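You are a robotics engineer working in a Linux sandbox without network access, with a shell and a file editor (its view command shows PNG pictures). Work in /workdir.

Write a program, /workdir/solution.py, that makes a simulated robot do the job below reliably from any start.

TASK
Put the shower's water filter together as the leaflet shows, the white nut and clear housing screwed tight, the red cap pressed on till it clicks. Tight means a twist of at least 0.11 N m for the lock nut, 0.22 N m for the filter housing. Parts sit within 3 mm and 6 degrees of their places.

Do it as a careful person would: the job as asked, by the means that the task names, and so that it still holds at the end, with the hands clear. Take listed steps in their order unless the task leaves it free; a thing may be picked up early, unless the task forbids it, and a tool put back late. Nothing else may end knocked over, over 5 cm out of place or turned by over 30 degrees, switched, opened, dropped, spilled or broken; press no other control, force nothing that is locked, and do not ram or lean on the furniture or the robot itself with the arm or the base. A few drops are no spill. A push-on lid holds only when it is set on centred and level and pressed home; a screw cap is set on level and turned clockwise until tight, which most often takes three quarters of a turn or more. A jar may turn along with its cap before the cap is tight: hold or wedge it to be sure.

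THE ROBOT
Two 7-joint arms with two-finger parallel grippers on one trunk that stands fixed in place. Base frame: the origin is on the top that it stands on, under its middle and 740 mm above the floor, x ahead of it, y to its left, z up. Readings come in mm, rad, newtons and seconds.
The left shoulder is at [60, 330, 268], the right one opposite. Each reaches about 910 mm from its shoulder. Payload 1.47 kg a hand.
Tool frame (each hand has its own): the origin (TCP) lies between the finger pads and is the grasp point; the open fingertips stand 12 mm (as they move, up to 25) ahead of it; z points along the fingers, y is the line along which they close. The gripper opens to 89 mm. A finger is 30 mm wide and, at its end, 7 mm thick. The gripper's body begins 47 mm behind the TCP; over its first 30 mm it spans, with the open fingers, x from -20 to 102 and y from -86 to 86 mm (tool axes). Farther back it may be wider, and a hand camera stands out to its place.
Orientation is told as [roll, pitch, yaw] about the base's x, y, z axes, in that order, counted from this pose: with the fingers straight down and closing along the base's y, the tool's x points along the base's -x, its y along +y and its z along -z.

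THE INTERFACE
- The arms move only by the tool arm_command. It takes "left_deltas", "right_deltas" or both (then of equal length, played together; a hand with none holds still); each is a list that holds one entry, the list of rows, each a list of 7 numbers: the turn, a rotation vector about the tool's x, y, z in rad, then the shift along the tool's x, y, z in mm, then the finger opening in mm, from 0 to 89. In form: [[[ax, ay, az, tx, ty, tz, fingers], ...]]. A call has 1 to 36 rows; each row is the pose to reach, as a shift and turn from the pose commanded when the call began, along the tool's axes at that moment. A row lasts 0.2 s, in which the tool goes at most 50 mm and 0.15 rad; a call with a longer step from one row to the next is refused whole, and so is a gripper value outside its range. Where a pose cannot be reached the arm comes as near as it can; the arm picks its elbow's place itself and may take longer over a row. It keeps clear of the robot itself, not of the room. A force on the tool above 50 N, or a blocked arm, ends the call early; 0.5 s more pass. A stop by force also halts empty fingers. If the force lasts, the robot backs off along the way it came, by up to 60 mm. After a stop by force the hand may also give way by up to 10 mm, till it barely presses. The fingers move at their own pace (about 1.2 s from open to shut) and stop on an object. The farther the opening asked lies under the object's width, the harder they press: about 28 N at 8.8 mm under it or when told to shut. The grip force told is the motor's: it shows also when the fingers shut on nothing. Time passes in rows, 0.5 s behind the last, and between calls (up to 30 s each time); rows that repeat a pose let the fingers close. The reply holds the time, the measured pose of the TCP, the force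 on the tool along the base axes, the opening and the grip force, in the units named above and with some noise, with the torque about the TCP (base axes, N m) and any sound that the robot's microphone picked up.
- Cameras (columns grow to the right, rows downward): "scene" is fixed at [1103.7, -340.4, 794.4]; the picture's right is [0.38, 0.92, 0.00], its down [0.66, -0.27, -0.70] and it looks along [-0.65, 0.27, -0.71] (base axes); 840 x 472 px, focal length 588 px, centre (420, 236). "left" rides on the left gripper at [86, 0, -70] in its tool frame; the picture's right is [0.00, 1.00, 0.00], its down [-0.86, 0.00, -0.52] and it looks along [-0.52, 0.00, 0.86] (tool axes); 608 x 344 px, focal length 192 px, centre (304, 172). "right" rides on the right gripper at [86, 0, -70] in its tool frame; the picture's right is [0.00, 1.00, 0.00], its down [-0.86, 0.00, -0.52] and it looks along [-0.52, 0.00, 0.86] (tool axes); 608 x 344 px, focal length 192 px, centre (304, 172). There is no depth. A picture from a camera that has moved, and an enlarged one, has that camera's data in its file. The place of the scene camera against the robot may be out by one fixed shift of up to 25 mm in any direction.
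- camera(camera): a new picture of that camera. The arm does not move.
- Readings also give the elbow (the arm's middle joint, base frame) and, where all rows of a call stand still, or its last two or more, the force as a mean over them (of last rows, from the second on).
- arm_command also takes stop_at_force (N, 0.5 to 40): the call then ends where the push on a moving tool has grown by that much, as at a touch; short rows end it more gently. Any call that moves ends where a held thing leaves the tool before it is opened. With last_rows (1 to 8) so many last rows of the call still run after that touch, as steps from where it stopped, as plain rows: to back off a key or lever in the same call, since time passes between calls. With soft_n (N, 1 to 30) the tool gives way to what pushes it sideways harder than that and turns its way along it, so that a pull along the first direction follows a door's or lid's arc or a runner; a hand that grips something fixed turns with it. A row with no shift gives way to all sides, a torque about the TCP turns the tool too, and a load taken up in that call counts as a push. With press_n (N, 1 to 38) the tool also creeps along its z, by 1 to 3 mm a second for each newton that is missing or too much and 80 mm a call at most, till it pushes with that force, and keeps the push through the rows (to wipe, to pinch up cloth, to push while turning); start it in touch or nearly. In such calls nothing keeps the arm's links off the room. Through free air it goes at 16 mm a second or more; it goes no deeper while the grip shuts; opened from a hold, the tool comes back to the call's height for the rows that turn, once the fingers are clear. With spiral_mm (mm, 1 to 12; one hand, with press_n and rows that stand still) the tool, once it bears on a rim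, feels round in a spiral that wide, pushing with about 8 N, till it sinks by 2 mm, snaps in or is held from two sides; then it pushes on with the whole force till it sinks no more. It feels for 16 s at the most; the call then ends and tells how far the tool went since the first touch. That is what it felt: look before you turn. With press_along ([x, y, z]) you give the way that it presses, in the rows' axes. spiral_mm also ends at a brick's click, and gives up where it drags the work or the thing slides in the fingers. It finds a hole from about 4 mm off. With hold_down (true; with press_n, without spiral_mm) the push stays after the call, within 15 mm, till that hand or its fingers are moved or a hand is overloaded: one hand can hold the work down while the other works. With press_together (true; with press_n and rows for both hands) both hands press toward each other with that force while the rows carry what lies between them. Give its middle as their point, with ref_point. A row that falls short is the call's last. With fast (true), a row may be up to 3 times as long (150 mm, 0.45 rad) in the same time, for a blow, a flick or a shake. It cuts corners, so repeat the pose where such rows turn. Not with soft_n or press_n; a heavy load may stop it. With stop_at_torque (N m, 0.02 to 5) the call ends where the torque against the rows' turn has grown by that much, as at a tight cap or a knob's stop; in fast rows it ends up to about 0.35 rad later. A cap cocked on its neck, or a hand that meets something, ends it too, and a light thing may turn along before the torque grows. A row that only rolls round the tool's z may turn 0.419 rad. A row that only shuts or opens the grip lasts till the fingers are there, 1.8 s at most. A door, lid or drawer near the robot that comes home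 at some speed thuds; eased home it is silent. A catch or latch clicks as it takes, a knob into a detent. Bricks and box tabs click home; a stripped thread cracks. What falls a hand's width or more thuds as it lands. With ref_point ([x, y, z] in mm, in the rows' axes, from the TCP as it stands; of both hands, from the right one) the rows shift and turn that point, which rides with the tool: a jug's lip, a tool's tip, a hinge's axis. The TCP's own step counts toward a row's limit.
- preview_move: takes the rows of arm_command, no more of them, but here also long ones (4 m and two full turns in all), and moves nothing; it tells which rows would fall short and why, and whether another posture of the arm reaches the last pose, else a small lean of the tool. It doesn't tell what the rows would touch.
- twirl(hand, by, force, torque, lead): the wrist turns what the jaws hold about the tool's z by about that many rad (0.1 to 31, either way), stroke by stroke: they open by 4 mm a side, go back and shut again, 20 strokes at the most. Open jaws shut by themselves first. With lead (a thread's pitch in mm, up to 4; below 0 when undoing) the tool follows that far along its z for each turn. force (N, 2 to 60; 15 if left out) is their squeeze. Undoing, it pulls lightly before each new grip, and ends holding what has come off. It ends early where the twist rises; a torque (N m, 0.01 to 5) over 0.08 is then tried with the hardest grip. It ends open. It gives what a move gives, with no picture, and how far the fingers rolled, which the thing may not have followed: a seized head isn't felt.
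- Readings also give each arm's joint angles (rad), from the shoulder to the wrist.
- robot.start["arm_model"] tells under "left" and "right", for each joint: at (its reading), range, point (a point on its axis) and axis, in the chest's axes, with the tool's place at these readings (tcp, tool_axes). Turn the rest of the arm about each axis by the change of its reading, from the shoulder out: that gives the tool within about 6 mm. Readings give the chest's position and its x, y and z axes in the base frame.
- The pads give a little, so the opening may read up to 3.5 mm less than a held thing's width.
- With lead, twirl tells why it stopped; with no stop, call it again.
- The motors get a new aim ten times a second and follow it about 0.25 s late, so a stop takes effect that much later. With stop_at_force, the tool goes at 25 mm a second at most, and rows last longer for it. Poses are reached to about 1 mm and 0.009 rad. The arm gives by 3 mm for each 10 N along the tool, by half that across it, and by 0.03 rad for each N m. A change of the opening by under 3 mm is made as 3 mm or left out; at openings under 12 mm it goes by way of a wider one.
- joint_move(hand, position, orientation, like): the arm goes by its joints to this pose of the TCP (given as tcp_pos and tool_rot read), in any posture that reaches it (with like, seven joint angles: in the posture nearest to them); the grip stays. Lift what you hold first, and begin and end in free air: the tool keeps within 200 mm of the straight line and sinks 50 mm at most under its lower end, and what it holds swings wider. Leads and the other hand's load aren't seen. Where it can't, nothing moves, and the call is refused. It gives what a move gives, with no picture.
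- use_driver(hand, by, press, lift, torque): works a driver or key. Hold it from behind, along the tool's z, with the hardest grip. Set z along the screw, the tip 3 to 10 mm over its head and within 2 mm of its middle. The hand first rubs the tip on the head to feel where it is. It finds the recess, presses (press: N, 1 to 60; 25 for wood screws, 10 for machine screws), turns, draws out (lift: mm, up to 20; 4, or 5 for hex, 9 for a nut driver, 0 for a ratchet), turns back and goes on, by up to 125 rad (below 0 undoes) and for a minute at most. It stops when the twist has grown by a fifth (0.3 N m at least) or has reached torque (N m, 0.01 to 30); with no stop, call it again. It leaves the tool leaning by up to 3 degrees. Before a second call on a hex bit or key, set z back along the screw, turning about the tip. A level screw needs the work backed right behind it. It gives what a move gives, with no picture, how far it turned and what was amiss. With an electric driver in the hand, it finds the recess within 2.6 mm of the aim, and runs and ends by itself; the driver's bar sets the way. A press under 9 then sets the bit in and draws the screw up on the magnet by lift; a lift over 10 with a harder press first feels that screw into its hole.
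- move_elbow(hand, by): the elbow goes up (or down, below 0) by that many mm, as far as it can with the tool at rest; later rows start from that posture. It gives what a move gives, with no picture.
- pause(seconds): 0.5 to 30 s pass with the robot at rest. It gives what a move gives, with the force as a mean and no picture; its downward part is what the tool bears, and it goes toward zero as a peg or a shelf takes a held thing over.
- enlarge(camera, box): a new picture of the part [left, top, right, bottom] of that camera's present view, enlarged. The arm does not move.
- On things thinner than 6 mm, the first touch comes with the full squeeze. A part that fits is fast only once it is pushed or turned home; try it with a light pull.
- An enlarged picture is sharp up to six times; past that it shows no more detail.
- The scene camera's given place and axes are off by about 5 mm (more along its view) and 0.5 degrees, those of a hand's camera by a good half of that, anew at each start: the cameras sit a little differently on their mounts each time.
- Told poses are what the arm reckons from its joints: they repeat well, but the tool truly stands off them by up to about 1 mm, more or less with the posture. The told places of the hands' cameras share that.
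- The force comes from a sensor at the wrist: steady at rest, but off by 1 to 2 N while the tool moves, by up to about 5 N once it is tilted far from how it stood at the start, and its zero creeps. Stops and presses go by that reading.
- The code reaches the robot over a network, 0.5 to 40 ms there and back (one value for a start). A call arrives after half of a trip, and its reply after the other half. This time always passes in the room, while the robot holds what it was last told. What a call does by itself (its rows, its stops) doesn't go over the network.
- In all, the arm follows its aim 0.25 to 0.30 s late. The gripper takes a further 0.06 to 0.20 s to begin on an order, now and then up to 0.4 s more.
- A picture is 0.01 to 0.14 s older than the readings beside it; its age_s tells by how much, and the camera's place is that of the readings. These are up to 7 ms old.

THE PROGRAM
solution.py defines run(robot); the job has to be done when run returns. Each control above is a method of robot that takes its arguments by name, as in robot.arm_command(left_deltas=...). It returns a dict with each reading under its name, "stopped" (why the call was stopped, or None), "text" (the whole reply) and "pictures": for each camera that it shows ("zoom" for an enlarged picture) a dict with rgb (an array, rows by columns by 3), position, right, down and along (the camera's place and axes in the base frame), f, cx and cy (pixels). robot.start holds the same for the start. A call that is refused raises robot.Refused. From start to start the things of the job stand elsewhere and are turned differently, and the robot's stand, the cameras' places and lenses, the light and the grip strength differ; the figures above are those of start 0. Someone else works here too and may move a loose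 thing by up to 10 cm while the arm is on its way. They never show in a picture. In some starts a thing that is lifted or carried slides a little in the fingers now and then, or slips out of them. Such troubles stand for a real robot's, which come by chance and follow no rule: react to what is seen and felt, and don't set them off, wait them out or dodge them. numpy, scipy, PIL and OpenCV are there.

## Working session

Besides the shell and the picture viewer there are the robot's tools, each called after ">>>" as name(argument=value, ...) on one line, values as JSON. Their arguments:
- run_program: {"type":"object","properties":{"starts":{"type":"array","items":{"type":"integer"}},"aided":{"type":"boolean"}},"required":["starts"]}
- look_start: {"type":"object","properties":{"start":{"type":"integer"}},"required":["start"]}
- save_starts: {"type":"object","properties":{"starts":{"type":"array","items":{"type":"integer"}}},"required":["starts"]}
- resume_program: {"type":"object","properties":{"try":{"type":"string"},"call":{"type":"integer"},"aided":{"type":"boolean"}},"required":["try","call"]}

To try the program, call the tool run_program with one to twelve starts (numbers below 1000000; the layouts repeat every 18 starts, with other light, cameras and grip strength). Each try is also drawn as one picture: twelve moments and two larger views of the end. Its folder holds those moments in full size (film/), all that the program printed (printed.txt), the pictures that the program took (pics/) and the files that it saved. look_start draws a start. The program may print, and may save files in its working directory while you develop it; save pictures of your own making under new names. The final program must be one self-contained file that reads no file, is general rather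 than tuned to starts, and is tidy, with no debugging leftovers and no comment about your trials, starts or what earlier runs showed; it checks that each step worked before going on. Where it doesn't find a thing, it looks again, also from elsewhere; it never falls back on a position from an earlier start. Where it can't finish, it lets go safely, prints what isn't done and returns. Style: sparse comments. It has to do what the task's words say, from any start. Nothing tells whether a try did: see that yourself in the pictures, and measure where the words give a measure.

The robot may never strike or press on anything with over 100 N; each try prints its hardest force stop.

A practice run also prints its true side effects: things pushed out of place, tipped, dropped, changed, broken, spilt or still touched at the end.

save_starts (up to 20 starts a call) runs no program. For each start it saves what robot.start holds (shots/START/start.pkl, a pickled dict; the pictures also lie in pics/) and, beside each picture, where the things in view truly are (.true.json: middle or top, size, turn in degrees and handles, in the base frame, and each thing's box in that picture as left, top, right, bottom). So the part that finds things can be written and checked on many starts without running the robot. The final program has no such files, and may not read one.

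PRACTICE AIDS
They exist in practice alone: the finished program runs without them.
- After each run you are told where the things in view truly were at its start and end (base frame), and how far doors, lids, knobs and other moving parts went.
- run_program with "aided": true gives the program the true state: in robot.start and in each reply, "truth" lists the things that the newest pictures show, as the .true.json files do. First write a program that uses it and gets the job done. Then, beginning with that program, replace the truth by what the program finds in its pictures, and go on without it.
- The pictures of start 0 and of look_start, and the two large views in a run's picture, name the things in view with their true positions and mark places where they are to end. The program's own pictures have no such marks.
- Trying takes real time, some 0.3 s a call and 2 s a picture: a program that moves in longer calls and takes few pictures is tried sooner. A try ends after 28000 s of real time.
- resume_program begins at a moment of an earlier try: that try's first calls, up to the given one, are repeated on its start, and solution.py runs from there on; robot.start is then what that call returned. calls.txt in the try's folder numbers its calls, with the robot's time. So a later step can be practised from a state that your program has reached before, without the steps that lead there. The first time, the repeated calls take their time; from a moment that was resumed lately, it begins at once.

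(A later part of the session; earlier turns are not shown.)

```bash
cd /workdir; cat src/a_head.py src/b_view.py
```

```text
"""Puts the shower filter together: ring, five layers, lock nut, housing, cap.

Units are mm, rad, N and N m, in the robot's base frame. Every part is round, so it
is found by matching its circles and its colour in pictures flattened onto level planes.
"""
from collections import namedtuple
from contextlib import suppress
from copy import copy
from itertools import product

import cv2
import numpy as np
from scipy.optimize import least_squares
from scipy.spatial.transform import Rotation

HANDS = ('right', 'left')
UP = np.array([0.0, 0.0, 1.0])
TOOL_AT_ZERO = np.diag([-1.0, 1.0, -1.0])

# circles: (radius, height over the foot). band: (inner radius, outer radius, height) of a
# patch whose colour is (lightness, red - green, blue - green), in logs against the table.
# least: the lowest score that counts as seen.
Shape = namedtuple('Shape', 'circles band colour least')
# Heights of the foot: mouth where it meets what it goes onto, rest where it is let go, seat
# when finished. depth: the fingers' ends over the foot. edges: circles for close measuring.
# sure: the lowest score at which it counts as being on the filter.
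Part = namedtuple('Part', 'name radius height mouth rest seat opening width depth edges sure shape')
# Twists: seated ends the light turning, aim is tried for under the push, tight must be reached.
Thread = namedtuple('Thread', 'pitch grip_z opening push seated aim tight')
Stance = namedtuple('Stance', 'cost hand azimuth side')
# yaw: for a part on its side, the direction of its top.
Spot = namedtuple('Spot', 'xy doubt yaw', defaults=[None])


def layer(name, height, seat, sure, colour):
    shape = Shape([(6.4, height), (21.05, height)], (8.5, 20.5, height), colour, 0.17)
    edges = [(r, height) for r in (6.4, 19.45, 21.05)]
    return Part(name, 21.05, height, 137, seat, seat, 54, 41.7, 2.7 if height < 15 else 6, edges, sure, shape)


BASE = 'water filter base'
FLANGE, TIP = (33.7, 5), (5.3, 137)
BOSS_TOP, RING_WALL, CAP_BORE = 41.6, 26.4, 10.6
BASE_SHAPE = Shape([FLANGE, (28.4, 23), (23.6, BOSS_TOP), TIP], (10, 22, BOSS_TOP), (0.05, 0.02, 0.02), 0.11)
RING = Part('sealing ring', 28.7, 6, 50, 41.5, 24, 16, 4.7, 0.5, [(24.1, 3), (28.7, 3)], 0.22,
            Shape([(24.1, 3), (28.7, 3)], (25.4, 27.4, 3), (-1.25, -0.06, 0.04), 0.17))
NUT = Part('lock nut', 14.2, 16, 137, 134, 122, 42, 28.2, 5, [(6.1, 16), (14, 16)], 0.38,
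           Shape([(6.1, 16), (14, 16)], (7.5, 13, 16), (0.12, 0.01, 0.02), 0.25))
HOUSING = Part('filter housing', 30, 138, 122, 39, 30, 76, 56.4, 72, [(10.45, 138)], 0.44,
               Shape([(10.45, 138), (26, 116), (29, 13)], (17, 25, 116), (-0.48, -0.12, 0.07), 0.11))
CAP = Part('dust cap', 13.4, 16, 168, 156, 155, 42, 26.6, 5, [(13.15, 16)], 0.3,
           Shape([(13.15, 16)], (0, 12, 16), (-0.55, 0.75, -0.03), 0.2))
LAYERS = [layer('steel strainer', 10, 42, 0.38, (-0.2, 0.0, 0.04)),
          layer('gold cartridge', 20, 52, 0.27, (-0.42, 0.25, -0.5)),
          layer('orange cartridge', 20, 72, 0.27, (-0.06, 0.16, -0.07)),
          layer('black cartridge', 20, 92, 0.2, (-1.14, -0.02, 0.06)),
          layer('sediment pad', 10, 112, 0.32, (-0.04, -0.07, 0.16))]
PARTS = [RING, *LAYERS, NUT, HOUSING, CAP]
TINT, STEEL = (-0.5, -0.15, 0.1), (-0.55, 0.02, -0.01)
# What shows of a part on its side: its colour, and cylinders (radius, from, to) along its axis.
FALLEN = {LAYERS[1].name: ((-0.35, 0.2, -0.55), [(21, -10, 10)]),
          LAYERS[2].name: ((-0.37, 0.53, -0.35), [(21, -10, 10)]),
          LAYERS[3].name: ((-0.85, 0.01, 0.06), [(21, -10, 10)]),
          NUT.name: ((0.05, 0.02, 0.02), [(14, -8, 8)]),
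          CAP.name: ((-0.75, 0.77, -0.03), [(13.2, -8, 8)]),
          HOUSING.name: (TINT, [(27.5, -55, 53), (29, -69, -55), (10.5, 55, 69)])}
THREADS = {NUT.name: Thread(2, 156, 42, 19, 0.05, 0.17, 0.125),
           HOUSING.name: Thread(3, 135, 70, 28, 0.08, 0.31, 0.25)}

# At this lean the tube passes the palm, and the hand's camera looks straight down.
LEAN = 0.7
# The farthest lean the other way that keeps that camera off the table.
BACKWARD = -0.35
HIGH = 390
TABLE_MIDDLE = np.array([470.0, 0.0])
TRAY_FLOOR, TRAY_RIM, RACK_TOP = 4, 13, 11

# The leaflet is a tent: half its width, its front and back foot, and its ridge.
TENT_HALF, TENT_FOOT, TENT_RIDGE, TENT_TOP = 210, 96.5, 52, 265
TENT_DOUBT = 30
# Its drawings: across, share of the way up, colour.
DRAWINGS = [(-152, 0.47, (-0.75, 0.55, -0.3)), (-51, 0.48, (-1.2, 0.0, 0.05)),
            (50, 0.47, (-0.7, -0.35, 0.4)), (151, 0.77, (-0.7, 0.25, -0.5)),
            (-49, 0.19, (-0.95, 0.75, 0.0)), (152, 0.16, (-0.85, 0.8, 0.0)),
            (50, 0.19, (-0.3, -0.08, 0.06)), (-152, 0.67, (-0.65, 0.0, 0.02))]
PAPER = (0.05, 0.04, -0.02)


class Failed(Exception):
    """The job cannot go on."""


class Retry(Exception):
    """This attempt at a part went wrong; another may work."""


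def rotation(rpy):
    return Rotation.from_euler('xyz', rpy).as_matrix() @ TOOL_AT_ZERO


def turned(vector):
    return Rotation.from_rotvec(vector).as_matrix()


def heading(azimuth):
    return np.array([np.cos(azimuth), np.sin(azimuth), 0.0])


def leaning(azimuth, tilt):
    """Tool axes with the camera toward the azimuth and the fingers leaning that way."""
    x = np.cos(tilt) * heading(azimuth) + np.sin(tilt) * UP
    z = np.sin(tilt) * heading(azimuth) - np.cos(tilt) * UP
    return np.stack([x, np.cross(z, x), z], 1)


def wrap(angle):
    return (angle + np.pi) % (2 * np.pi) - np.pi


def alike(one, other, angle):
    return (one.hand, one.side) == (other.hand, other.side) and abs(wrap(one.azimuth - other.azimuth)) < angle


def lifted(circles, dz):
    return [(r, z + dz) for r, z in circles]


def raised(shape, dz):
    inner, outer, z = shape.band
    return shape._replace(circles=lifted(shape.circles, dz), band=(inner, outer, z + dz))


def stack_shape(done):
    """The base with these parts on it."""
    if len(done) < 2:
        return BASE_SHAPE
    shape = raised(done[-1].shape, done[-1].seat)
    return shape._replace(circles=shape.circles + [FLANGE], least=0.11)


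def stack_top(done):
    """The highest circles on the filter's axis."""
    if done and done[-1].seat + done[-1].height > TIP[1]:
        return lifted(done[-1].edges, done[-1].seat)
    return [TIP]


def tones(logs):
    return np.stack([logs.mean(-1), logs[..., 0] - logs[..., 1], logs[..., 2] - logs[..., 1]], -1)


def misfit(seen, colour):
    """Squared colour distance; about 1 is still the same colour."""
    slack = 0.09 + 0.3 * np.hypot(colour[1], colour[2])
    slacks = (0.6, slack, 0.035) if colour == TINT else (0.45, slack, slack)
    return (((seen - np.float32(colour)) / np.float32(slacks)) ** 2).sum(-1)


class View:
    """A picture with its camera."""

    def __init__(self, picture, white=None):
        self.rgb = picture['rgb']
        self.place = np.array(picture['position'], float)
        self.axes = np.array([picture['right'], picture['down'], picture['along']], float).T
        self.f = picture['f']
        self.centre = np.array([picture['cx'], picture['cy']], float)
        self.size = np.array(self.rgb.shape[1::-1])
        self.white = self.table_colour() if white is None else white

    def remounted(self, tool, error):
        """The same picture, its camera shifted and turned by an error given in the tool's axes."""
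        view = copy(self)
        view.place = self.place + tool @ error[:3]
        view.axes = turned(tool @ error[3:]) @ self.axes
        return view

    def pixels(self, points):
        local = (np.asarray(points, float) - self.place) @ self.axes
        return self.centre + self.f * local[..., :2] / np.maximum(local[..., 2:], 1)

    def on_plane(self, pixels, z):
        flat = (np.asarray(pixels, float) - self.centre) / self.f
        rays = self.axes[:, 2] + flat @ self.axes[:, :2].T
        return self.place + rays * (z - self.place[2]) / np.minimum(rays[..., 2:], -1e-3)

    def shows(self, points, border=0):
        pixels = self.pixels(points)
        return ((pixels > border) & (pixels < self.size - border)).all(-1)

    def table_colour(self):
        pixels = np.mgrid[2:self.size[0]:4, 2:self.size[1]:4].reshape(2, -1).T
        x, y, _ = self.on_plane(pixels, 0).T
        logs = np.log(self.rgb[pixels[:, 1], pixels[:, 0]] + 12.0)
        pale = np.ptp(logs, axis=1) < 0.4
        near = pale & (x > 50) & (x < 800) & (abs(y) < 400)
        logs = logs[near if near.sum() > 100 else pale]
        return np.median(logs[logs.mean(1) >= np.percentile(logs.mean(1), 30)], 0)

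    def grid(self, centre, z, cells, step):
        ticks = np.arange(-cells, cells + 1) * step
        x, y = np.meshgrid(centre[0] + ticks, centre[1] + ticks, indexing='ij')
        return np.stack([x, y, np.full_like(x, z)], -1)

    def plane(self, centre, z, cells, step):
        """Log colours on a level square, rows along x and columns along y."""
        pixels = (self.pixels(self.grid(centre, z, cells, step)) - 0.5).astype(np.float32)
        scale = step * self.f / np.linalg.norm([centre[0], centre[1], z] - self.place)
        image = cv2.GaussianBlur(self.rgb.astype(np.float32), (0, 0), max(0.8, 0.6 * scale))
        image = cv2.remap(image, pixels[..., 0], pixels[..., 1], cv2.INTER_LINEAR,
                          borderMode=cv2.BORDER_REPLICATE)
        return np.log(image + 12) - np.float32(self.white)

    def edges(self, centre, z, cells, step, by_tint=False):
        """Edge strength on a level square, times the cosine and the sine of twice the edge's normal."""
        logs = self.plane(centre, z, cells, step)
        if by_tint:
            logs = cv2.GaussianBlur(tones(logs), (0, 0), 1.5 / step) * np.float32([0.3, 4, 20])
        gx, gy = (cv2.Sobel(logs, -1, a, 1 - a, scale=1 / 8 / step) for a in (0, 1))
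        xx, xy, yy = (np.einsum('ijk,ijk->ij', a, b) / 3 for a, b in ((gx, gx), (gx, gy), (gy, gy)))
        weight = 1 / np.sqrt(xx + yy + 0.03 ** 2) / (np.sqrt(xx + yy) + 0.15)
        return (xx - yy) * weight, 2 * xy * weight

    def circle_scores(self, centre, circles, cells, step, samples=60):
        """For each axis position on a square, how well edges run along all the circles."""
        total = np.zeros((2 * cells + 1,) * 2, np.float32)
        for z in {z for _, z in circles}:
            radii = [r for r, height in circles if height == z]
            middle = cells + int(max(radii) / step) + 3
            even, odd = self.edges(centre, z, middle, step)
            for r in radii:
                score = np.zeros_like(total)
                for a in (np.arange(samples) + 0.3) * 2 * np.pi / samples:
                    i, j = (middle + round(r * f(a) / step) for f in (np.cos, np.sin))
                    window = np.s_[i - cells:i + cells + 1, j - cells:j + cells + 1]
                    score += float(np.cos(2 * a)) * even[window] + float(np.sin(2 * a)) * odd[window]
                total += np.log(np.maximum(score / samples, 0) + 0.05)
        return np.exp(total / len(circles)) - 0.05

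    def colour_penalty(self, centre, shape, cells=0, step=0.5):
        inner, outer, z = shape.band
        half = int(outer / step) + 1
        r = np.hypot(*np.mgrid[-half:half + 1, -half:half + 1]) * step
        band = np.float32((r >= inner) & (r <= outer))
        means = cv2.filter2D(self.plane(centre, z, cells + half, step), -1, band / band.sum())
        return 0.06 * np.minimum(misfit(tones(means[half:-half, half:-half]), shape.colour), 8)

    def fit(self, centre, circles, reach):
        """The best axis position within reach of the centre, and its score."""
        centre = np.array(centre[:2], float)
        for cells, step in ((round(reach / 0.4), 0.4), (6, 0.1)):
            scores = self.circle_scores(centre, circles, cells, step)
            centre += (np.array(np.unravel_index(scores.argmax(), scores.shape)) - cells) * step
        return centre, float(scores.max())

    def fit_level(self, centre, circles, lifts, reach):
        """The same for circles that may stand higher by any of the lifts, with the lift that suits best."""
        return max(((*self.fit(centre, lifted(circles, dz), reach), dz) for dz in lifts), key=lambda fit: fit[1])

    def dark_side(self, centre, radius, z):
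        """The direction in which something dark covers a level circle, or None."""
        light = self.plane(centre, z, 2 * radius, 0.5).mean(-1)
        ways = np.array([heading(angle)[:2] for angle in np.arange(72) * np.pi / 36])
        dark = ways[light[tuple(np.round(2 * radius * (1 + ways.T)).astype(int))] < np.median(light) - 0.7]
        return np.arctan2(*dark.sum(0)[::-1]) if len(dark) > 6 else None

    def find(self, shapes, centre, reach, hidden):
        """Position and score of those named shapes that show within reach of the centre."""
        step = 1.0 if reach < 300 else 1.4
        cells = round(reach / step)
        spots = self.grid(centre, 0, cells, step)
        maps = {}
        for name, shape in shapes.items():
            score = self.circle_scores(centre, shape.circles, cells, step, 40)
            score -= self.colour_penalty(centre, shape, cells, step)
            faces = spots + UP * shape.band[2]
            score[~self.shows(faces, 4) | self.within(faces, hidden)] = -1
            maps[name] = score
        found = {}
        while maps:
            name = max(maps, key=lambda key: maps[key].max())
            score = maps.pop(name)
            if score.max() < shapes[name].least:
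                continue
            xy = spots[np.unravel_index(score.argmax(), score.shape)][:2]
            found[name] = xy, float(score.max())
            face = self.pixels(np.r_[xy, shapes[name].band[2]])
            for other, score in maps.items():
                for point, gap in ((xy, 22), (self.on_plane(face, shapes[other].circles[0][1])[:2], 10)):
                    score[np.linalg.norm(spots[..., :2] - point, axis=-1) < gap] = -1
        return found

    def outline(self, cylinder, middles, yaw):
        """The four lines round a cylinder on its side, as they show on the level of its middle."""
        radius, *ends = cylinder
        along, eye = heading(yaw), (self.place - middles)[:, None]
        across = np.cross(along, eye)
        across /= np.linalg.norm(across, axis=-1, keepdims=True)
        arc = np.linspace(0.35, np.pi - 0.35, 6)[:, None]
        lines = [np.linspace(*ends, 6)[:, None] * along + side * radius * across for side in (-1, 1)]
        for end, outward in zip(ends, (-1, 1)):
            bulge = np.cross(across, along) * np.sign(outward * (end - eye @ along))[..., None]
            lines.append(end * along + radius * (np.cos(arc) * across + np.sin(arc) * bulge))
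        lines = [line + (line - eye) * line[..., 2:] / (eye - line)[..., 2:] for line in lines]
        return [(middles[:, None] + line)[..., :2] for line in lines]

    def fit_fallen(self, name, centre, reach, step, yaws, allowed):
        """The best middle, yaw of the top, and score for a part on its side."""
        colour, cylinders = FALLEN[name]
        radius, start, _ = cylinders[0]
        cells, margin, z = round(reach / step), round(100 / step), radius + TRAY_FLOOR / 2
        even, odd = self.edges(centre, z, cells + margin, step, colour == TINT)
        back = Shape([], (0, 0.7 * min(-start, 30), z + 0.6 * radius), colour, 0)
        middles, penalty = self.grid(centre, z, cells, step), self.colour_penalty(centre, back, cells, step)
        likely = (penalty < 0.12) & self.shows(middles, 4) & allowed(middles)
        middles, penalty = middles[likely], penalty[likely]
        best = (centre[:2], 0, -1)
        for yaw in yaws if likely.any() else ():
            logs = []
            for cylinder in cylinders:
                for line in self.outline(cylinder, middles, yaw):
                    cell = np.round(((line[:, 1:] + line[:, :-1]) / 2 - centre[:2]) / step) + cells + margin
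                    cell = tuple(np.clip(cell, 0, len(even) - 1).astype(int).transpose(2, 0, 1))
                    twice = 2 * np.arctan2(*np.diff(line, axis=1).transpose(2, 0, 1))
                    strength = (np.cos(twice) * even[cell] - np.sin(twice) * odd[cell]).mean(1)
                    logs.append(np.log(np.maximum(strength, 0) + 0.05))
            score = np.exp(np.mean(logs, 0)) - 0.05 - penalty
            if score.max() > best[2]:
                best = (middles[score.argmax(), :2], yaw, float(score.max()))
        return best

    def band_misfit(self, middle, yaw):
        """How unlike the steel band round its foot the housing looks there, if it lies that way."""
        flanks = [np.r_[middle, 51] - 61 * heading(yaw) + side * heading(yaw + np.pi / 2) for side in (-21, 21)]
        seen = tones(np.array([np.median(self.plane(flank, flank[2], 2, 1.5), (0, 1)) for flank in flanks]))
        return np.minimum((((seen - STEEL) / (0.25, 0.1, 0.1)) ** 2).sum(1), 6).sum()

    def find_fallen(self, name, centre, reach, hidden, others):
        """Middle, yaw of the top, and score of a part on its side, away from the other things."""
        def allowed(points):
            clear = [np.linalg.norm(points[..., :2] - xy, axis=-1) > 25 for xy in others]
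            return np.all([~self.within(points, hidden), *clear], 0)

        fine = np.linspace(-0.12, 0.12, 13)
        if name != HOUSING.name:
            xy, yaw, _ = self.fit_fallen(name, centre, reach, 2, np.arange(0, np.pi, 0.13), allowed)
            return self.fit_fallen(name, xy, 6, 1, yaw + fine, allowed)
        xy, yaw, _ = self.fit_fallen(name, centre, reach, 3.5, np.arange(0, 2 * np.pi, 0.09), allowed)
        fits = [self.fit_fallen(name, xy, 9, 1, yaw + turn + fine, allowed) for turn in (0, np.pi)]
        return min(fits, key=lambda fit: 0.06 * self.band_misfit(*fit[:2]) - fit[2])

    def within(self, points, corners):
        """Which points lie inside the outline that the corners have in the picture."""
        mask = np.zeros(self.rgb.shape[:2], np.uint8)
        if len(corners):
            outline = np.clip(self.pixels(corners), -2e4, 2e4).astype(np.int32)
            cv2.fillConvexPoly(mask, cv2.convexHull(outline), 1)
        column, row = np.clip(self.pixels(points), 0, self.size - 1).astype(int).transpose(2, 0, 1)
        return mask[row, column] > 0

    def trays(self, centre, reach):
        """Outlines of the teal trays' rims."""
        step = 1.0 if reach < 300 else 2.0
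        cells = round(reach / step)
        light, red, blue = tones(self.plane(centre, TRAY_RIM, cells, step)).transpose(2, 0, 1)
        spots = self.grid(centre, TRAY_RIM, cells, step)
        teal = (red < -0.2) & (blue < -0.5 * red - 0.04) & (blue > -0.2) & (light > -1.3)
        teal = cv2.morphologyEx(np.uint8(teal & self.shows(spots)), cv2.MORPH_OPEN, np.ones((3, 3)))
        outlines = []
        for contour in cv2.findContours(teal, cv2.RETR_EXTERNAL, cv2.CHAIN_APPROX_SIMPLE)[0]:
            if cv2.contourArea(contour) * step ** 2 > 2500:
                hull = cv2.approxPolyDP(cv2.convexHull(contour), 1.0, True)[:, 0]
                outlines.append(spots[hull[:, 1], hull[:, 0], :2])
        return outlines

    def leaflet(self, centre, reach, step=6.0):
        """Position, yaw and score of the leaflet, from the drawings on its face."""
        cells, pad = round(reach / step), int(240 / step)
        marks = [(u, v, colour, 1 / len(DRAWINGS)) for u, v, colour in DRAWINGS]
        marks += [(u, v, PAPER, 1 / 36) for u in (-190, -108, -92, 0, 100, 190) for v in (0.22, 0.45, 0.72)]
        likeness = {}
        for v, colour in {mark[1:3] for mark in marks}:
            like = np.exp(-0.5 * misfit(tones(self.plane(centre, v * TENT_TOP, cells + pad, step)), colour))
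            like *= self.shows(self.grid(centre, v * TENT_TOP, cells + pad, step))
            likeness[v, colour] = cv2.dilate(like, np.ones((3, 3))) * 0.5 + like * 0.5
        best = (None, None, 0)
        for yaw in np.arange(0, 2 * np.pi, 0.04):
            score = 0
            for u, v, colour, weight in marks:
                back = v * (TENT_FOOT + TENT_RIDGE) - TENT_FOOT
                i, j, _ = pad + np.round((u * heading(yaw) + back * heading(yaw + np.pi / 2)) / step).astype(int)
                score = score + weight * likeness[v, colour][i:i + 2 * cells + 1, j:j + 2 * cells + 1]
            if score.max() > best[2]:
                cell = np.array(np.unravel_index(score.argmax(), score.shape))
                best = (centre[:2] + (cell - cells) * step, yaw, float(score.max()))
        return best
```

```bash
cd /workdir; cat src/c_model.py src/d_rig.py
```

```text
class Kinematics:
    """One arm's joints, for judging where it can reach."""

    REST = np.array([0, 0, 0, 2.2, 0, 0.6, 0])
    WEIGHTS = np.array([1, 0.5, 1, 0.5, 0.7, 0.5, 0.35])

    def __init__(self, start, hand):
        model = start['arm_model'][hand]
        origin, chest = np.array(start['chest position']), np.array(start['chest axes'])
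        self.at, self.limits = np.array(model['at']), np.array(model['range'])
        self.points = origin + np.array(model['point']) @ chest
        self.axes = np.array(model['axis']) @ chest
        self.axes /= np.linalg.norm(self.axes, axis=1)[:, None]
        self.tcp = origin + np.array(model['tcp']) @ chest
        self.tool = Rotation.from_matrix((np.array(model['tool_axes']) @ chest).T).as_matrix()
        self.shoulder = self.points[0, :2]
        # One arm is the other's mirror image, so its rolling joints count the other way.
        self.sense = np.sign(self.axes[0, 2])

    def bearing(self, point):
        dx, dy = point[:2] - self.shoulder
        return np.arctan2(dy, dx)

    def forward(self, joints):
        turns = turned(self.axes * (joints - self.at)[:, None])
        frame, shift = np.eye(3), np.zeros(3)
        points, axes = np.zeros((7, 3)), np.zeros((7, 3))
        for i in range(7):
            points[i], axes[i] = frame @ self.points[i] + shift, frame @ self.axes[i]
            frame = frame @ turns[i]
            shift = points[i] - frame @ self.points[i]
        return frame @ self.tcp + shift, frame @ self.tool, points, axes

    def step(self, joints, pose, rest=None):
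        """Joint angles nearer to the pose, drawn toward a rest posture if given, and the error before."""
        tcp, tool, points, axes = self.forward(joints)
        error = np.r_[(pose[:3] - tcp) / 200, Rotation.from_matrix(leaning(*pose[3:]) @ tool.T).as_rotvec()]
        jacobian = np.vstack([np.cross(axes, tcp - points).T / 200, axes.T])
        inverse = jacobian.T @ np.linalg.inv(jacobian @ jacobian.T + 2e-3 * np.eye(6))
        change = inverse @ error
        if rest is not None:
            change += 0.3 * (np.eye(7) - inverse @ jacobian) @ (rest - joints)
        low, high = self.limits.T
        change *= 0.4 / max(abs(change).max(), 0.4)
        return np.clip(joints + change, low + 0.03, high - 0.03), np.linalg.norm(error)

    def solve(self, pose):
        """Joint angles for a pose and how awkward they are, or None and infinity."""
        rest = self.REST + np.eye(7)[0] * self.sense * self.bearing(pose)
        joints = rest + np.eye(7)[6] * self.sense * wrap(self.bearing(pose) - pose[3])
        for k in range(45):
            joints, error = self.step(joints, pose, rest if k < 12 else None)
            if error < 4e-3:
                slack = abs(joints - self.limits.T).min(0)
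                awkward = np.sum(((joints - rest) * self.WEIGHTS) ** 2) + 3 * np.exp(-slack / 0.12).sum()
                by_other_arm = np.linalg.norm(pose[:2] - self.shoulder * [1, -1]) < 215
                return joints, awkward + 16 * by_other_arm
        return None, np.inf

    def links(self, joints):
        """Balls along the forearm, and along the outer half of the upper arm."""
        _, shoulder, _, elbow, wrist = self.forward(joints)[2][:5]
        return [np.array([np.r_[elbow + share * (end - elbow), 55] for share in shares])
                for end, shares in ((wrist, (0, 0.3, 0.6, 0.8)), (shoulder, (0.25, 0.5)))]


def fingertip(opening):
    """How far the fingertips stand ahead of the TCP."""
    return np.interp(opening, [0, 14, 28, 42, 50, 60, 75, 89], [24.3, 24.8, 24.8, 23.6, 22.7, 20.6, 17, 12])


def grip_pose(part, foot, azimuth, side):
    """The pose that holds a part standing at the foot. The ring is taken by its wall, on that side."""
    tip = fingertip(part.width)
    ahead = tip * np.sin(LEAN) - 15 * np.cos(LEAN) + 0.5
    above = tip * np.cos(LEAN) + 15 * np.sin(LEAN) + part.depth
    offset = above * UP - ahead * heading(azimuth) + side * RING_WALL * heading(azimuth + np.pi / 2)
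    return np.r_[foot + offset, azimuth, LEAN]


def pinch_pose(part, point, azimuth, tilt):
    """The pose that has that point of a part between the fingers' ends."""
    return np.r_[point - (fingertip(part.width) - 7) * leaning(azimuth, tilt)[:, 2], azimuth, tilt]


def hand_balls(pose, opening):
    """Balls (x, y, z, radius) that cover the fingers, hand, camera and wrist."""
    tip, half = fingertip(opening), opening / 2
    balls = [(x, half + 3.5, tip - back, 3.5) for x in (-12, -4, 4, 12) for back in (3, 10)]
    balls += [(x, half + 7, tip - back, 7) for x in (-9, 0, 9) for back in (20, 34)]
    balls += [(0, half + 16, tip - 52, 16), (0, half + 20, -62, 22), (0, 30, -70, 24), (0, 14, -105, 42)]
    balls += [(x, -y, z, r) for x, y, z, r in balls]
    balls += [(0, 0, -70, 24), (-36, 0, -105, 28), (50, 0, -75, 18), (82, 0, -72, 28)]
    balls += [(0, 0, -150, 48), (0, 0, -200, 48)]
    balls += [(76 * np.cos(a), 76 * np.sin(a), -247, 58) for a in np.arange(8) * np.pi / 4]
    balls = np.array(balls)
    balls[:, :3] = pose[:3] + balls[:, :3] @ leaning(*pose[3:]).T
    return balls


def grip_balls(part, foot, azimuth, side):
    """The hand at a part, both open and shut on it."""
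    pose = grip_pose(part, foot, azimuth, side)
    return np.vstack([hand_balls(pose, opening) for opening in (part.opening, part.width)])


def outside(points, outline):
    """Distance outside a convex outline; below zero inside it."""
    sides = np.roll(outline, -1, 0) - outline
    normals = sides[:, ::-1] * [1, -1] / np.linalg.norm(sides, axis=1)[:, None]
    normals *= np.sign(((outline - outline.mean(0)) * normals).sum(1))[:, None]
    return ((points[..., None, :2] - outline) * normals).sum(-1).max(-1)


def gap(balls, across, top):
    """The least room between the balls and a thing of that height, given their level distances from it."""
    return (np.hypot(np.maximum(across, 0), np.maximum(balls[:, 2] - top, 0)) - balls[:, 3]).min()


class Table:
    """What is known to stand on the table."""

    def __init__(self, shoulders):
        self.spots, self.trays, self.tent, self.tallest = {}, [], None, 150
        self.posts = [(xy, 62, 340) for xy in shoulders] + [(np.mean(shoulders, 0), 48, 900)]

    def floor(self, xy):
        return TRAY_FLOOR if any(outside(xy, tray) < 6 for tray in self.trays) else 0

    def tent_corners(self):
        if self.tent is None:
            return []
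        spot, yaw = self.tent
        section = ((-TENT_FOOT, 0), (TENT_FOOT, 0), (TENT_RIDGE, TENT_TOP))
        return [np.r_[spot, z] + u * heading(yaw) + v * heading(yaw + np.pi / 2)
                for u in (-TENT_HALF, TENT_HALF) for v, z in section]

    def tent_gap(self, balls):
        """Room to the leaflet, taken as wider and deeper by the doubt about its place."""
        if self.tent is None:
            return np.inf
        spot, yaw = self.tent
        u, v = ((balls[:, :2] - spot) @ heading(yaw + turn)[:2] for turn in (0, np.pi / 2))
        z = balls[:, 2]
        faces = [((sign * v - TENT_FOOT - TENT_DOUBT) * TENT_TOP + z * run) / np.hypot(TENT_TOP, run)
                 for sign, run in ((-1, TENT_FOOT + TENT_RIDGE), (1, TENT_FOOT - TENT_RIDGE))]
        section = np.maximum(np.max(faces + [z - TENT_TOP], 0), 0)
        return (np.hypot(section, np.maximum(abs(u) - TENT_HALF - TENT_DOUBT, 0)) - balls[:, 3]).min()

    def rim_gap(self, balls):
        return min((gap(balls, abs(outside(balls, tray) + 3.5) - 3.5, TRAY_RIM) for tray in self.trays), default=np.inf)

    def crowding(self, balls, ignore):
        """A cost that is near zero in the open, and 3 or more where the balls may touch something."""
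        def post(xy, radius, top):
            return gap(balls, np.linalg.norm(balls[:, :2] - xy, axis=1) - radius, top)

        gaps = [(self.tent_gap(balls) - 8, 15), (self.rim_gap(balls), 1.5)]
        gaps += [(post(*each) - 5, 10) for each in self.posts]
        sizes = {part.name: (part.radius, part.height + RACK_TOP) for part in PARTS}
        for name, spot in self.spots.items():
            if name != ignore:
                radius, top = sizes.get(name, (35, 140))
                tall = top > 100
                gaps.append((post(spot.xy, radius + tall * spot.doubt, top) - 1 - 7 * tall, 2 + 8 * tall))
        return sum(3 * np.exp(-room / scale) if room > 0 else 3 - 5 * room / scale for room, scale in gaps)


class Rig:
    """The arms and cameras. A pose is (x, y, z, azimuth, tilt)."""

    def __init__(self, robot):
        self.robot, self.reading = robot, robot.start
        self.arms = {hand: Kinematics(robot.start, hand) for hand in HANDS}
        self.table = Table([arm.shoulder for arm in self.arms.values()])
        self.first = {camera: View(picture) for camera, picture in robot.start['pictures'].items()}
        self.mounts = {hand: (self.tool(hand).T @ (self.first[hand].place - self.tcp(hand)),
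                              self.tool(hand).T @ self.first[hand].axes) for hand in HANDS}
        self.mount_error = {}
        self.opening = dict.fromkeys(HANDS, 89)
        self.held = None
        self.heard = []

    def read(self, hand, key):
        return np.array(self.reading[f'{hand}_{key}'], float)

    def tcp(self, hand):
        return self.read(hand, 'tcp_pos')

    def tool(self, hand):
        return rotation(self.read(hand, 'tool_rot'))

    def pose(self, hand):
        x, y, z = self.tool(hand).T
        return np.r_[self.tcp(hand), np.arctan2(y[0], -y[1]), np.arctan2(x[2], -z[2])]

    def rolled_to(self, hand, joint):
        """The azimuth of the upright hand at which its last joint is rolled that far clockwise."""
        return self.pose(hand)[3] + self.arms[hand].sense * self.read(hand, 'joint angles')[6] - joint

    def note(self, hand, reply):
        self.reading = reply
        if reply.get('heard'):
            self.heard.append(str(reply['heard']))
        if self.held and self.read(hand, 'gripper_width') < 0.45 * self.held.width:
            name, self.held = self.held.name, None
            raise Retry(f'the {name} slipped out of the fingers')
        if self.held and 'left the tool' in (reply['stopped'] or ''):
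            self.command(hand, [[0] * 7] * 5)
            raise Retry(f'the {self.held.name} shifted in the fingers')
        return bool(reply['stopped'])

    def command(self, hand, rows, **options):
        """Plays rows; tells whether they were stopped."""
        rows = np.array(rows, float).tolist()
        try:
            reply = self.robot.arm_command(**{f'{hand}_deltas': [rows]}, **options)
        except self.robot.Refused as reason:
            raise Retry(f'a move was refused ({reason})') from reason
        self.opening[hand] = rows[-1][6]
        return self.note(hand, reply)

    def grip(self, hand, opening):
        self.command(hand, [[0] * 6 + [opening]])

    def between(self, hand, poses, step, turn=0.13):
        """Poses from the present one through the given ones, a step or a turn apart."""
        last, path = self.pose(hand), []
        for pose in poses:
            count = max(np.linalg.norm((pose - last)[:3]) / step, np.linalg.norm((pose - last)[3:]) / turn)
            count = int(np.ceil(count - 0.05))
            path += [last + (pose - last) * k / count for k in range(1, count + 1)]
            last = pose
        return path or [last]

    def rows(self, hand, path, opening):
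        tcp, tool = self.tcp(hand), self.tool(hand)
        rows, last = [], np.zeros(3)
        for pose in path:
            turn = Rotation.from_matrix(tool.T @ leaning(*pose[3:])).as_rotvec()
            if np.linalg.norm(turn - last) > np.pi:
                turn *= 1 - 2 * np.pi / np.linalg.norm(turn)
            rows.append([*turn, *(tool.T @ (pose[:3] - tcp)), opening])
            last = turn
        return rows

    def unwound(self, hand, poses):
        """The same poses with their azimuths counted on from the present one."""
        poses = np.array(poses, float)
        now = self.pose(hand)[3]
        poses[:, 3] += now + wrap(poses[0, 3] - now) - poses[0, 3]
        return poses

    def move(self, hand, *poses, opening=None, step=42, touch=None):
        """Goes straight through the poses; tells whether a force stopped it."""
        path = self.between(hand, self.unwound(hand, poses), step)
        if step > 10 and len(path) > 1:
            path.insert(-1, 0.2 * path[-2] + 0.8 * path[-1])
        options = {'stop_at_force': touch} if touch else {}
        opening = self.opening[hand] if opening is None else opening
        size = 36 if np.ptp(np.array(path)[:, 3]) < 5.5 else 24
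        return any(self.command(hand, self.rows(hand, path[k:k + size], opening), **options)
                   for k in range(0, len(path), size))

    def settle(self, hand, pose):
        for _ in range(3):
            if np.linalg.norm(self.tcp(hand)[:2] - pose[:2]) < 0.45:
                return
            self.move(hand, pose)

    def can_follow(self, hand, poses):
        path = self.between(hand, self.unwound(hand, poses), 400, 0.6)
        rows = np.array(self.rows(hand, path, self.opening[hand])).tolist()
        return 'short' not in self.robot.preview_move(**{f'{hand}_deltas': [rows]})['text']

    def hanging(self):
        return self.held.depth if self.held else 0

    def cruise(self):
        return self.table.tallest + 55 + self.hanging()

    def rise(self, hand):
        """Goes straight up to cruising height, or as far as the arm reaches."""
        now = self.pose(hand)
        if now[2] < self.cruise() - 1:
            self.move(hand, np.r_[now[:2], self.cruise(), now[3:]])

    def over(self, hand, pose):
        """A pose above the given one, at cruising height and at whichever tilt suits the arm."""
        poses = [np.r_[pose[:2], self.cruise(), pose[3], tilt] for tilt in (pose[4], 0.35)]
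        return min(poses, key=lambda each: self.arms[hand].solve(each)[1])

    def clears_leaflet(self, hand, poses):
        """Whether arm, hand and load stay clear of the leaflet, or at least come no nearer."""
        arm, joints, gaps = self.arms[hand], self.read(hand, 'joint angles'), []
        for pose in [self.pose(hand)] + self.between(hand, poses, 25, 0.15):
            joints = arm.step(joints, pose)[0]
            load = np.r_[pose[:2], pose[2] - self.hanging() - 10, 35]
            balls = np.vstack([*arm.links(joints), hand_balls(pose, self.opening[hand]), load])
            gaps.append(self.table.tent_gap(balls))
        return min(gaps) > min(15, gaps[0] - 3)

    def travel(self, hand, goal, then=(), opening=None):
        """Goes over everything to the goal, in a posture that also reaches the poses after it.

        Tells whether it got there."""
        now = self.pose(hand)
        turn = wrap(goal[3] - now[3])
        for level in (self.cruise(), HIGH - 40 + self.hanging()):
            for spin in (turn, turn - np.copysign(2 * np.pi, turn))[:1 + (abs(turn) > 1)]:
                onward = [np.r_[pose[:3], now[3] + spin, pose[4]] for pose in (goal, *then)]
                way = [np.r_[pose[:2], max(pose[2], level), pose[3:]] for pose in (now, onward[0])] + onward
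                if self.clears_leaflet(hand, way) and self.can_follow(hand, way):
                    return self.arrive(hand, way[:3], opening)
        if any(self.arms[hand].solve(pose)[0] is None for pose in (goal, *then)):
            return False
        return self.swing(hand, goal) and self.can_follow(hand, [goal, *then]) and self.arrive(hand, [goal], opening)

    def arrive(self, hand, way, opening):
        if opening not in (None, self.opening[hand]) and way[0][2] > self.tcp(hand)[2] + 20:
            self.move(hand, way[0])
            way = way[:1] * 2 + way[1:]
        self.move(hand, *way, opening=opening)
        miss = self.pose(hand) - way[-1]
        return np.linalg.norm(miss[:3]) < 6 and abs(wrap(miss[3:])).max() < 0.05

    def inward(self, hand, pose, level):
        """That pose at a given height, drawn toward the shoulder as far as reach demands."""
        arm = self.arms[hand]
        for back in (0, 40, 80, 140, 200):
            high = np.r_[pose[:2], level, pose[3:]]
            high[:3] -= back * heading(arm.bearing(pose))
            joints = arm.solve(high)[0]
            if joints is not None and joints[3] > 1.0:
                break
        return high, joints

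    def swing(self, hand, goal):
        """Changes posture by a joint move, high over the leaflet, to end above the goal."""
        level = HIGH + self.hanging()
        high, joints = self.inward(hand, goal, level)
        if joints is None:
            return False
        now = self.pose(hand)
        if now[2] < level - 10:
            self.rise(hand)
            self.move(hand, self.inward(hand, now, level)[0])
        orientation = Rotation.from_matrix(leaning(*high[3:]) @ TOOL_AT_ZERO).as_euler('xyz')
        try:
            reply = self.robot.joint_move(hand=hand, position=high[:3].tolist(),
                                          orientation=orientation.tolist(), like=joints.tolist())
        except self.robot.Refused:
            return False
        return not self.note(hand, reply)

    def parking(self, hand):
        x, y = self.arms[hand].shoulder
        return np.array([x + 220, y + np.copysign(200, y), HIGH])

    def park(self, hand):
        place = self.parking(hand)
        if np.linalg.norm(self.tcp(hand) - place) > 30:
            self.travel(hand, np.r_[place, self.arms[hand].bearing(place), LEAN if self.held else 0])

    def park_both(self):
        """From the start poses: both hands go up, then out to their sides."""
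        paths = {}
        for hand in HANDS:
            now = self.pose(hand)
            paths[hand] = self.between(hand, [np.r_[now[:2], HIGH, now[3:]], np.r_[self.parking(hand), now[3:]]], 42)
        count = max(map(len, paths.values()))
        rows = {f'{hand}_deltas': [np.array(self.rows(hand, path + path[-1:] * (count - len(path)), 89)).tolist()]
                for hand, path in paths.items()}
        self.reading = self.robot.arm_command(**rows)

    def look(self, camera, point, radius):
        """An enlarged picture of what lies within the radius of a point."""
        whole = copy(self.first[camera])
        if camera in HANDS:
            tool = self.tool(camera)
            whole.place = self.tcp(camera) + tool @ self.mounts[camera][0]
            whole.axes = tool @ self.mounts[camera][1]
        half = radius * whole.f / max((point - whole.place) @ whole.axes[:, 2], 50)
        half = np.minimum(max(half, 12) * whole.size / whole.size[1], whole.size / 2)
        middle = np.clip(whole.pixels(point), half, whole.size - half)
        box = np.round(np.r_[middle - half, middle + half]).astype(int).tolist()
        view = View(self.robot.enlarge(camera=camera, box=box)['pictures']['zoom'], whole.white)
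        return view.remounted(tool, self.mount_error[camera]) if camera in self.mount_error else view
```

```bash
cd /workdir; sed -n 1,340p src/e_job.py
```

```text
class Finder:
    """Keeps the table's spots up to date."""

    def __init__(self, rig, done):
        self.rig, self.table, self.done = rig, rig.table, done
        self.searches = {}
        self.upset = False
        # The part that was last lowered onto the filter and may or may not be on it.
        self.offered = None

    def find(self, view, centre, reach):
        shapes = {part.name: raised(part.shape, 7 if part is RING else 3)
                  for part in PARTS if part not in (*self.done, self.rig.held, self.offered)}
        shapes[BASE] = stack_shape(self.done)
        if self.offered:
            shapes['topped'] = stack_shape([*self.done, self.offered])
        found = view.find(shapes, centre, reach, self.table.tent_corners())
        topped = found.pop('topped', (None, 0))
        if topped[1] > found.get(BASE, (None, 0))[1]:
            found[BASE] = topped
        return found

    def survey(self):
        """Reads the whole table off the scene camera; the hands must be parked."""
        view = View(self.rig.robot.camera(camera='scene')['pictures']['scene'])
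        spot, yaw, score = view.leaflet(TABLE_MIDDLE, 420)
        if score > 1:
            self.table.tent = spot, yaw
        trays = sorted(view.trays(TABLE_MIDDLE, 520), key=lambda tray: -cv2.contourArea(np.float32(tray)))
        centres = [(tray.min(0) + tray.max(0)) / 2 for tray in trays[:2]]
        centres += [np.mean(centres, 0)] if len(centres) == 2 else []
        found = self.find(view, TABLE_MIDDLE, 520)
        for centre in centres:
            tile = self.rig.look('scene', np.r_[centre, 50], 150)
            for name, (xy, score) in self.find(tile, centre, 200).items():
                if score > found.get(name, (None, 0))[1]:
                    found[name] = xy, score
        for name, (xy, _) in found.items():
            old = self.table.spots.get(name)
            if old is None or np.linalg.norm(old.xy - xy) > 45:
                self.table.spots[name] = Spot(xy, 25)

    def glance(self, hand, centre, sought, reach=140):
        """Looks round a point with a hand's camera; tells whether the sought thing shows."""
        view = self.rig.look(hand, np.r_[centre, 40], reach)
        self.table.trays = view.trays(centre, reach)
        found = self.find(view, centre, reach)
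        for name, (xy, _) in found.items():
            old = self.table.spots.get(name)
            if old is None or name == sought or np.linalg.norm(old.xy - xy) < 45 or (
                    abs(old.xy - centre).max() < reach - 30 and view.shows(np.r_[old.xy, 140], 30)):
                self.table.spots[name] = Spot(xy, 3)
        if sought not in found:
            self.table.spots.pop(sought, None)
        if self.upset and sought in FALLEN:
            others = [xy for name, (xy, _) in found.items() if name != sought]
            xy, yaw, score = view.find_fallen(sought, centre, reach, self.table.tent_corners(), others)
            if score > found.get(sought, (None, 0.1 if sought == HOUSING.name else 0.2))[1]:
                self.table.spots[sought] = Spot(xy, 3, yaw)
        return sought in self.table.spots

    def looks(self, hand, name):
        """Ever wider ways of looking for a thing, one for each step."""
        rig = self.rig
        if hand and np.linalg.norm(rig.tcp(hand) - rig.parking(hand)) > 30:
            now = rig.pose(hand)
            yield self.glance(hand, now[:2] + 60 * heading(now[3])[:2], name, 220)
        hands = [hand] if rig.held else HANDS
        for side in hands:
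            rig.park(side)
        yield self.survey()
        for side in hands:
            arm = rig.arms[side]
            inward = -np.sign(arm.shoulder[1])
            for distance, bearing in ((440, -0.1), (660, 0.05), (660, 0.45), (440, 0.5), (330, 1.0), (600, 0.9)):
                azimuth = inward * bearing
                point = arm.shoulder + distance * heading(azimuth)[:2]
                pose = np.r_[point - 70 * heading(azimuth)[:2], rig.cruise() + 30, azimuth, LEAN]
                if self.table.tent_gap(hand_balls(pose, 89)) < 20:
                    pose[2] = HIGH - 40 + rig.hanging()
                joints = arm.solve(pose)[0]
                if joints is None or self.table.tent_gap(np.vstack(arm.links(joints))) < 20:
                    continue
                for other in hands:
                    if other != side:
                        rig.park(other)
                if rig.travel(side, pose):
                    yield self.glance(side, point, name, 220)
            rig.park(side)
        yield self.survey()

    def spot(self, hand, name):
        """Where a thing is, searching on until it is known."""
        if name not in self.table.spots:
            for _ in self.searches.setdefault(name, self.looks(hand, name)):
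                if name in self.table.spots:
                    break
            else:
                raise Failed(f'the {name} is nowhere to be seen')
        return self.table.spots[name].xy

    def confirmed(self, name, xy):
        self.table.spots[name] = Spot(xy, 0)
        self.searches.pop(name, None)


class Job:
    """Fits the parts one after the other."""

    def __init__(self, robot):
        self.rig = Rig(robot)
        self.table = self.rig.table
        self.done = []
        self.finder = Finder(self.rig, self.done)
        self.hand = None
        self.stance = self.origin = self.offset = None
        self.laid, self.balked = None, []

    def stances(self, part, hand, foot, ignore, sides, step):
        """The ways in which a hand can hold a part that stands at the foot, with their costs."""
        arm, found = self.rig.arms[hand], []
        for azimuth in np.arange(-np.pi, np.pi, step):
            for side in sides:
                cost = self.table.crowding(grip_balls(part, foot, azimuth, side), ignore)
                if cost > 25:
                    continue
                joints, awkward = arm.solve(grip_pose(part, foot, azimuth, side))
                if joints is not None:
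                    forearm, upper_arm = arm.links(joints)
                    cost += 0.5 * awkward + self.table.crowding(forearm, None)
                    cost += 8 * (self.table.tent_gap(upper_arm) < 15)
                    found.append(Stance(cost, hand, azimuth, side))
        return found

    def placings(self, part, hand, sides):
        foot = np.r_[self.finder.spot(self.hand, BASE), part.rest]
        return self.stances(part, hand, foot, BASE, sides, 0.26)

    def pickings(self, part, hands):
        """Stances for picking, best first, each charged with the placing that has to follow."""
        xy = self.finder.spot(self.hand, part.name)
        foot = np.r_[xy, RACK_TOP if part is RING else self.table.floor(xy)]
        sides, plans = (-1, 1) if part is RING else (0,), []
        for hand in hands:
            placings = self.placings(part, hand, sides)
            for pick in self.stances(part, hand, foot, part.name, sides, 0.175):
                costs = [place.cost + 0.4 * abs(wrap(place.azimuth - pick.azimuth))
                         for place in placings if place.side == pick.side]
                if hand == self.hand:
                    extra = 0.2 * abs(wrap(pick.azimuth - self.rig.pose(hand)[3]))
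                else:
                    extra = 1.5
                extra += 2 * sum(alike(pick, old, 0.45) for old in self.balked)
                if costs:
                    plans.append(pick._replace(cost=pick.cost + min(costs) + extra))
        return sorted(plans)

    def use(self, hand):
        for other in HANDS:
            if other != hand:
                self.rig.park(other)
        self.hand = hand

    def first_reached(self, stances, way, opening=None):
        """Travels to the start of the way for the first stance that allows it."""
        tried = []
        for stance in stances:
            if len(tried) < 8 and not any(alike(stance, old, 0.3) for old in tried):
                tried.append(stance)
                self.use(stance.hand)
                goal, *then = way(stance)
                if self.rig.travel(stance.hand, goal, then, opening):
                    return stance
        self.balked += tried
        raise Retry('no way to reach there was found')

    def stand_by(self, hand, back=70):
        """Brings the empty hand to where it looks down on the filter, and finds its axis."""
        for _ in range(4):
            axis = self.finder.spot(self.hand, BASE)
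            facing = self.rig.pose(hand)[3]
            stances = sorted(self.placings(NUT, hand, (0,)), key=lambda s: s.cost + abs(wrap(s.azimuth - facing)))
            self.first_reached(stances, lambda s: [
                np.r_[axis - back * heading(s.azimuth)[:2], self.rig.cruise(), s.azimuth, LEAN]], 89)
            if self.finder.glance(hand, axis, BASE) and np.linalg.norm(self.table.spots[BASE].xy - axis) < 40:
                return self.table.spots[BASE].xy
        raise Retry('the base was not where it seemed to be')

    def refine(self, views, guess, reach):
        """A better guess at a camera's mount error and the filter's axis, and its worst miss."""
        sights = []
        for view, tool in views:
            seen = view.remounted(tool, guess[:6])
            rough, score = seen.fit(guess[6:], stack_shape(self.done).circles, reach)
            if score < 0.1:
                raise Retry('the base was lost from view while it was being measured')
            for circles, spread in ((stack_top(self.done), 0.3), ([FLANGE], 0.8)):
                z = circles[0][1]
                pixel = seen.pixels(np.r_[seen.fit(rough, circles, 1.6 + reach / 7)[0], z])
                sights.append((view, tool, pixel, z, spread))

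        def misses(x):
            offsets = [(view.remounted(tool, x[:6]).on_plane(pixel, z)[:2] - x[6:]) / spread
                       for view, tool, pixel, z, spread in sights]
            return np.r_[np.ravel(offsets), x[:3] / 3, x[3:6] / 0.005]

        best = least_squares(misses, guess, loss='soft_l1', f_scale=2, x_scale='jac')
        return best.x, abs(best.fun).max()

    def calibrate(self, hand):
        """Works out how the camera sits on the hand, from views all round the filter."""
        rig, axis, views = self.rig, self.stand_by(hand), []
        over = self.upright(rig.cruise(), 89)
        outlooks = ((2.2, 0, 0, 0), (1.1, 40, 0, 45), (0, 0, 35, -25), (-1.1, 0, -35, 0), (-2.2, -25, 0, 45))
        for roll, back, across, up in outlooks:
            azimuth = rig.rolled_to(hand, roll)
            shift = up * UP - back * heading(azimuth) - across * heading(azimuth + np.pi / 2)
            rig.move(hand, rig.pose(hand), np.r_[over[:3] + shift, azimuth, 0])
            views.append((rig.look(hand, np.r_[axis, 75], 60), rig.tool(hand)))
        guess = np.r_[np.zeros(6), axis]
        for reach in (14, 3):
            guess, worst = self.refine(views, guess, reach)
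        if worst > 7:
            raise Retry('the views of the base do not agree')
        rig.mount_error[hand] = guess[:6]
        self.finder.confirmed(BASE, guess[6:])

    def hover(self, part, plans, back, opening):
        """Goes above the part, and that far back from it, in the best stance that can be reached."""
        foot = np.r_[self.table.spots[part.name].xy, TRAY_FLOOR]

        def way(stance):
            grip = grip_pose(part, foot, stance.azimuth, stance.side)
            return [np.r_[grip[:2] - back * heading(stance.azimuth)[:2], self.rig.cruise(), grip[3:]], grip]

        return self.first_reached(plans, way, opening)

    def approach(self, part):
        """Finds the part from close by, with the hand that suits it best."""
        rig = self.rig
        for _ in range(8):
            self.table.trays = []
            plans = self.pickings(part, HANDS)
            if plans and plans[0].hand not in rig.mount_error:
                self.calibrate(plans[0].hand)
            xy = self.finder.spot(self.hand, part.name)
            hand = self.hover(part, plans, 45, 89).hand
            if hand not in rig.mount_error:
                self.calibrate(hand)
            elif self.finder.glance(hand, xy, part.name) and np.linalg.norm(self.table.spots[part.name].xy - xy) < 60:
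                return self.table.spots[part.name]
        raise Retry(f'the {part.name} was not where it seemed to be')

    def drag(self, part, foot):
        """Slides a part toward more room, with the corner of one finger in its hole."""
        rig, hand, hook, options = self.rig, self.hand, part._replace(width=26, depth=part.height - 3.5), []
        for toward, side in product(np.arange(16) * np.pi / 8, (-1, 1)):
            room = self.table.crowding(np.array([[*(foot + 28 * heading(toward)), part.radius + 15]]), part.name)
            between = foot + (hook.width / 2 + 3.5) * heading(toward)
            options.append((grip_pose(hook, between, toward + side * np.pi / 2, 0), room, []))
        pose = self.ease_to(part, options, hook.width)
        lateral = heading(pose[3] + np.pi / 2)
        way = 28 * np.sign((pose[:3] - foot) @ lateral) * lateral
        rig.move(hand, pose, step=3, touch=2)
        rig.move(hand, rig.pose(hand) + np.r_[way, 0, 0], step=3, touch=8)
        rig.move(hand, rig.pose(hand) - np.r_[way / 20, 0, 0])
        rig.rise(hand)
        self.table.spots[part.name] = Spot((foot + way)[:2], 5)

    def balk(self, trouble):
        self.balked.append(self.stance)
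        raise Retry(trouble)

    def close_on(self, part, pose):
        """Comes down to the pose and shuts the fingers on the part."""
        rig, hand = self.rig, self.hand
        if rig.move(hand, pose, step=4, touch=3):
            if rig.tcp(hand)[2] > pose[2] + 3:
                self.balk(f'the fingers met something at the {part.name}')
            rig.move(hand, rig.pose(hand) + [0, 0, 0.8, 0, 0])
        rig.grip(hand, 0)
        if abs(rig.read(hand, 'gripper_width') - part.width) > 1.9:
            self.balk(f'the fingers did not close well on the {part.name}')
        rig.held = part
        self.table.spots.pop(part.name, None)

    def grasp(self, part, foot):
        rig, (_, hand, azimuth, side) = self.rig, self.stance
        pose = grip_pose(part, foot, azimuth, side)
        rig.move(hand, pose + [0, 0, part.height - part.depth + 6, 0, 0])
        self.close_on(part, pose)
        lateral = heading(azimuth + np.pi / 2)
        offset = foot - rig.tcp(hand)
        self.offset = rig.tool(hand).T @ (offset - (offset @ lateral + side * RING_WALL) * lateral)
        self.table.trays = []

    def pick(self, part):
        rig = self.rig
        xy, _, yaw = self.approach(part)
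        if yaw is not None:
            ends = [end for end in (yaw, yaw + np.pi) if self.laid is None or np.cos(end - self.laid) >= 0]
            tops = [yaw] if part is HOUSING else ends
            self.turn_over(part, np.r_[xy, self.table.floor(xy) + part.width / 2], tops)
            raise Retry(f'the {part.name} lay on its side')
        self.stance = self.hover(part, self.pickings(part, [self.hand]), 0, part.opening)
        _, hand, azimuth, side = self.stance
        floors = [self.table.floor(xy)] + [RACK_TOP] * (part is RING)
        foot = np.r_[xy, floors[-1]]
        hemmed_in = self.table.rim_gap(np.vstack([grip_balls(part, foot, azimuth, side), [*foot, part.radius - 9]])) < 1
        above = grip_pose(part, foot + (part.height - part.depth + 24) * UP, azimuth, side)
        if rig.move(hand, above, step=20, touch=5):
            self.balk(f'the hand met something above the {part.name}')
        view = rig.look(hand, foot + part.height * UP, part.radius + 12)
        xy, score, floor = view.fit_level(xy, part.edges, floors, 8)
        if score < 0.15:
            raise Retry(f'the {part.name} is no longer under the hand')
        self.origin = np.r_[xy, floor]
        self.finder.confirmed(part.name, xy)
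        if part is CAP and view.fit(xy, [(CAP_BORE, floor + part.height)], 1.2)[1] > 0.45:
            rig.rise(hand)
            self.turn_over(part, self.origin + 14 * UP, np.arange(12) * np.pi / 6)
            raise Retry(f'the {part.name} lay upside down')
        if hemmed_in and part in (*LAYERS, NUT):
            self.drag(part, self.origin)
            raise Retry(f'the {part.name} lay too near the rim of a tray and was slid clear')
        self.grasp(part._replace(depth=10.5) if hemmed_in and part is CAP else part, self.origin)

    def unhook(self, toward):
        """Levels a ring that hangs askew, with that side on top of the thread, and lets it down again."""
        rig, hand, ring = self.rig, self.hand, RING._replace(opening=72, width=57.4, depth=0)
        foot = np.r_[self.table.spots[BASE].xy, 32] - 5 * heading(toward)
        stances = [Stance(0, hand, azimuth, 0) for azimuth in (toward, toward + np.pi)]
        stances.sort(key=lambda stance: rig.arms[hand].solve(grip_pose(ring, foot, *stance[2:]))[1])
        self.stance = self.first_reached(stances, lambda stance: [
            grip_pose(ring, foot + up * UP, *stance[2:]) for up in (125, 0)], ring.opening)
        grip = grip_pose(ring, foot, *self.stance[2:])
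        if rig.move(hand, grip + [0, 0, 14, 0, 0], step=8, touch=4):
            raise Retry('the hand met something above the sealing ring')
        self.close_on(ring, grip)
        # The low side is drawn against the thread and lifted over it; pressed onto the top, the ring levels.
```

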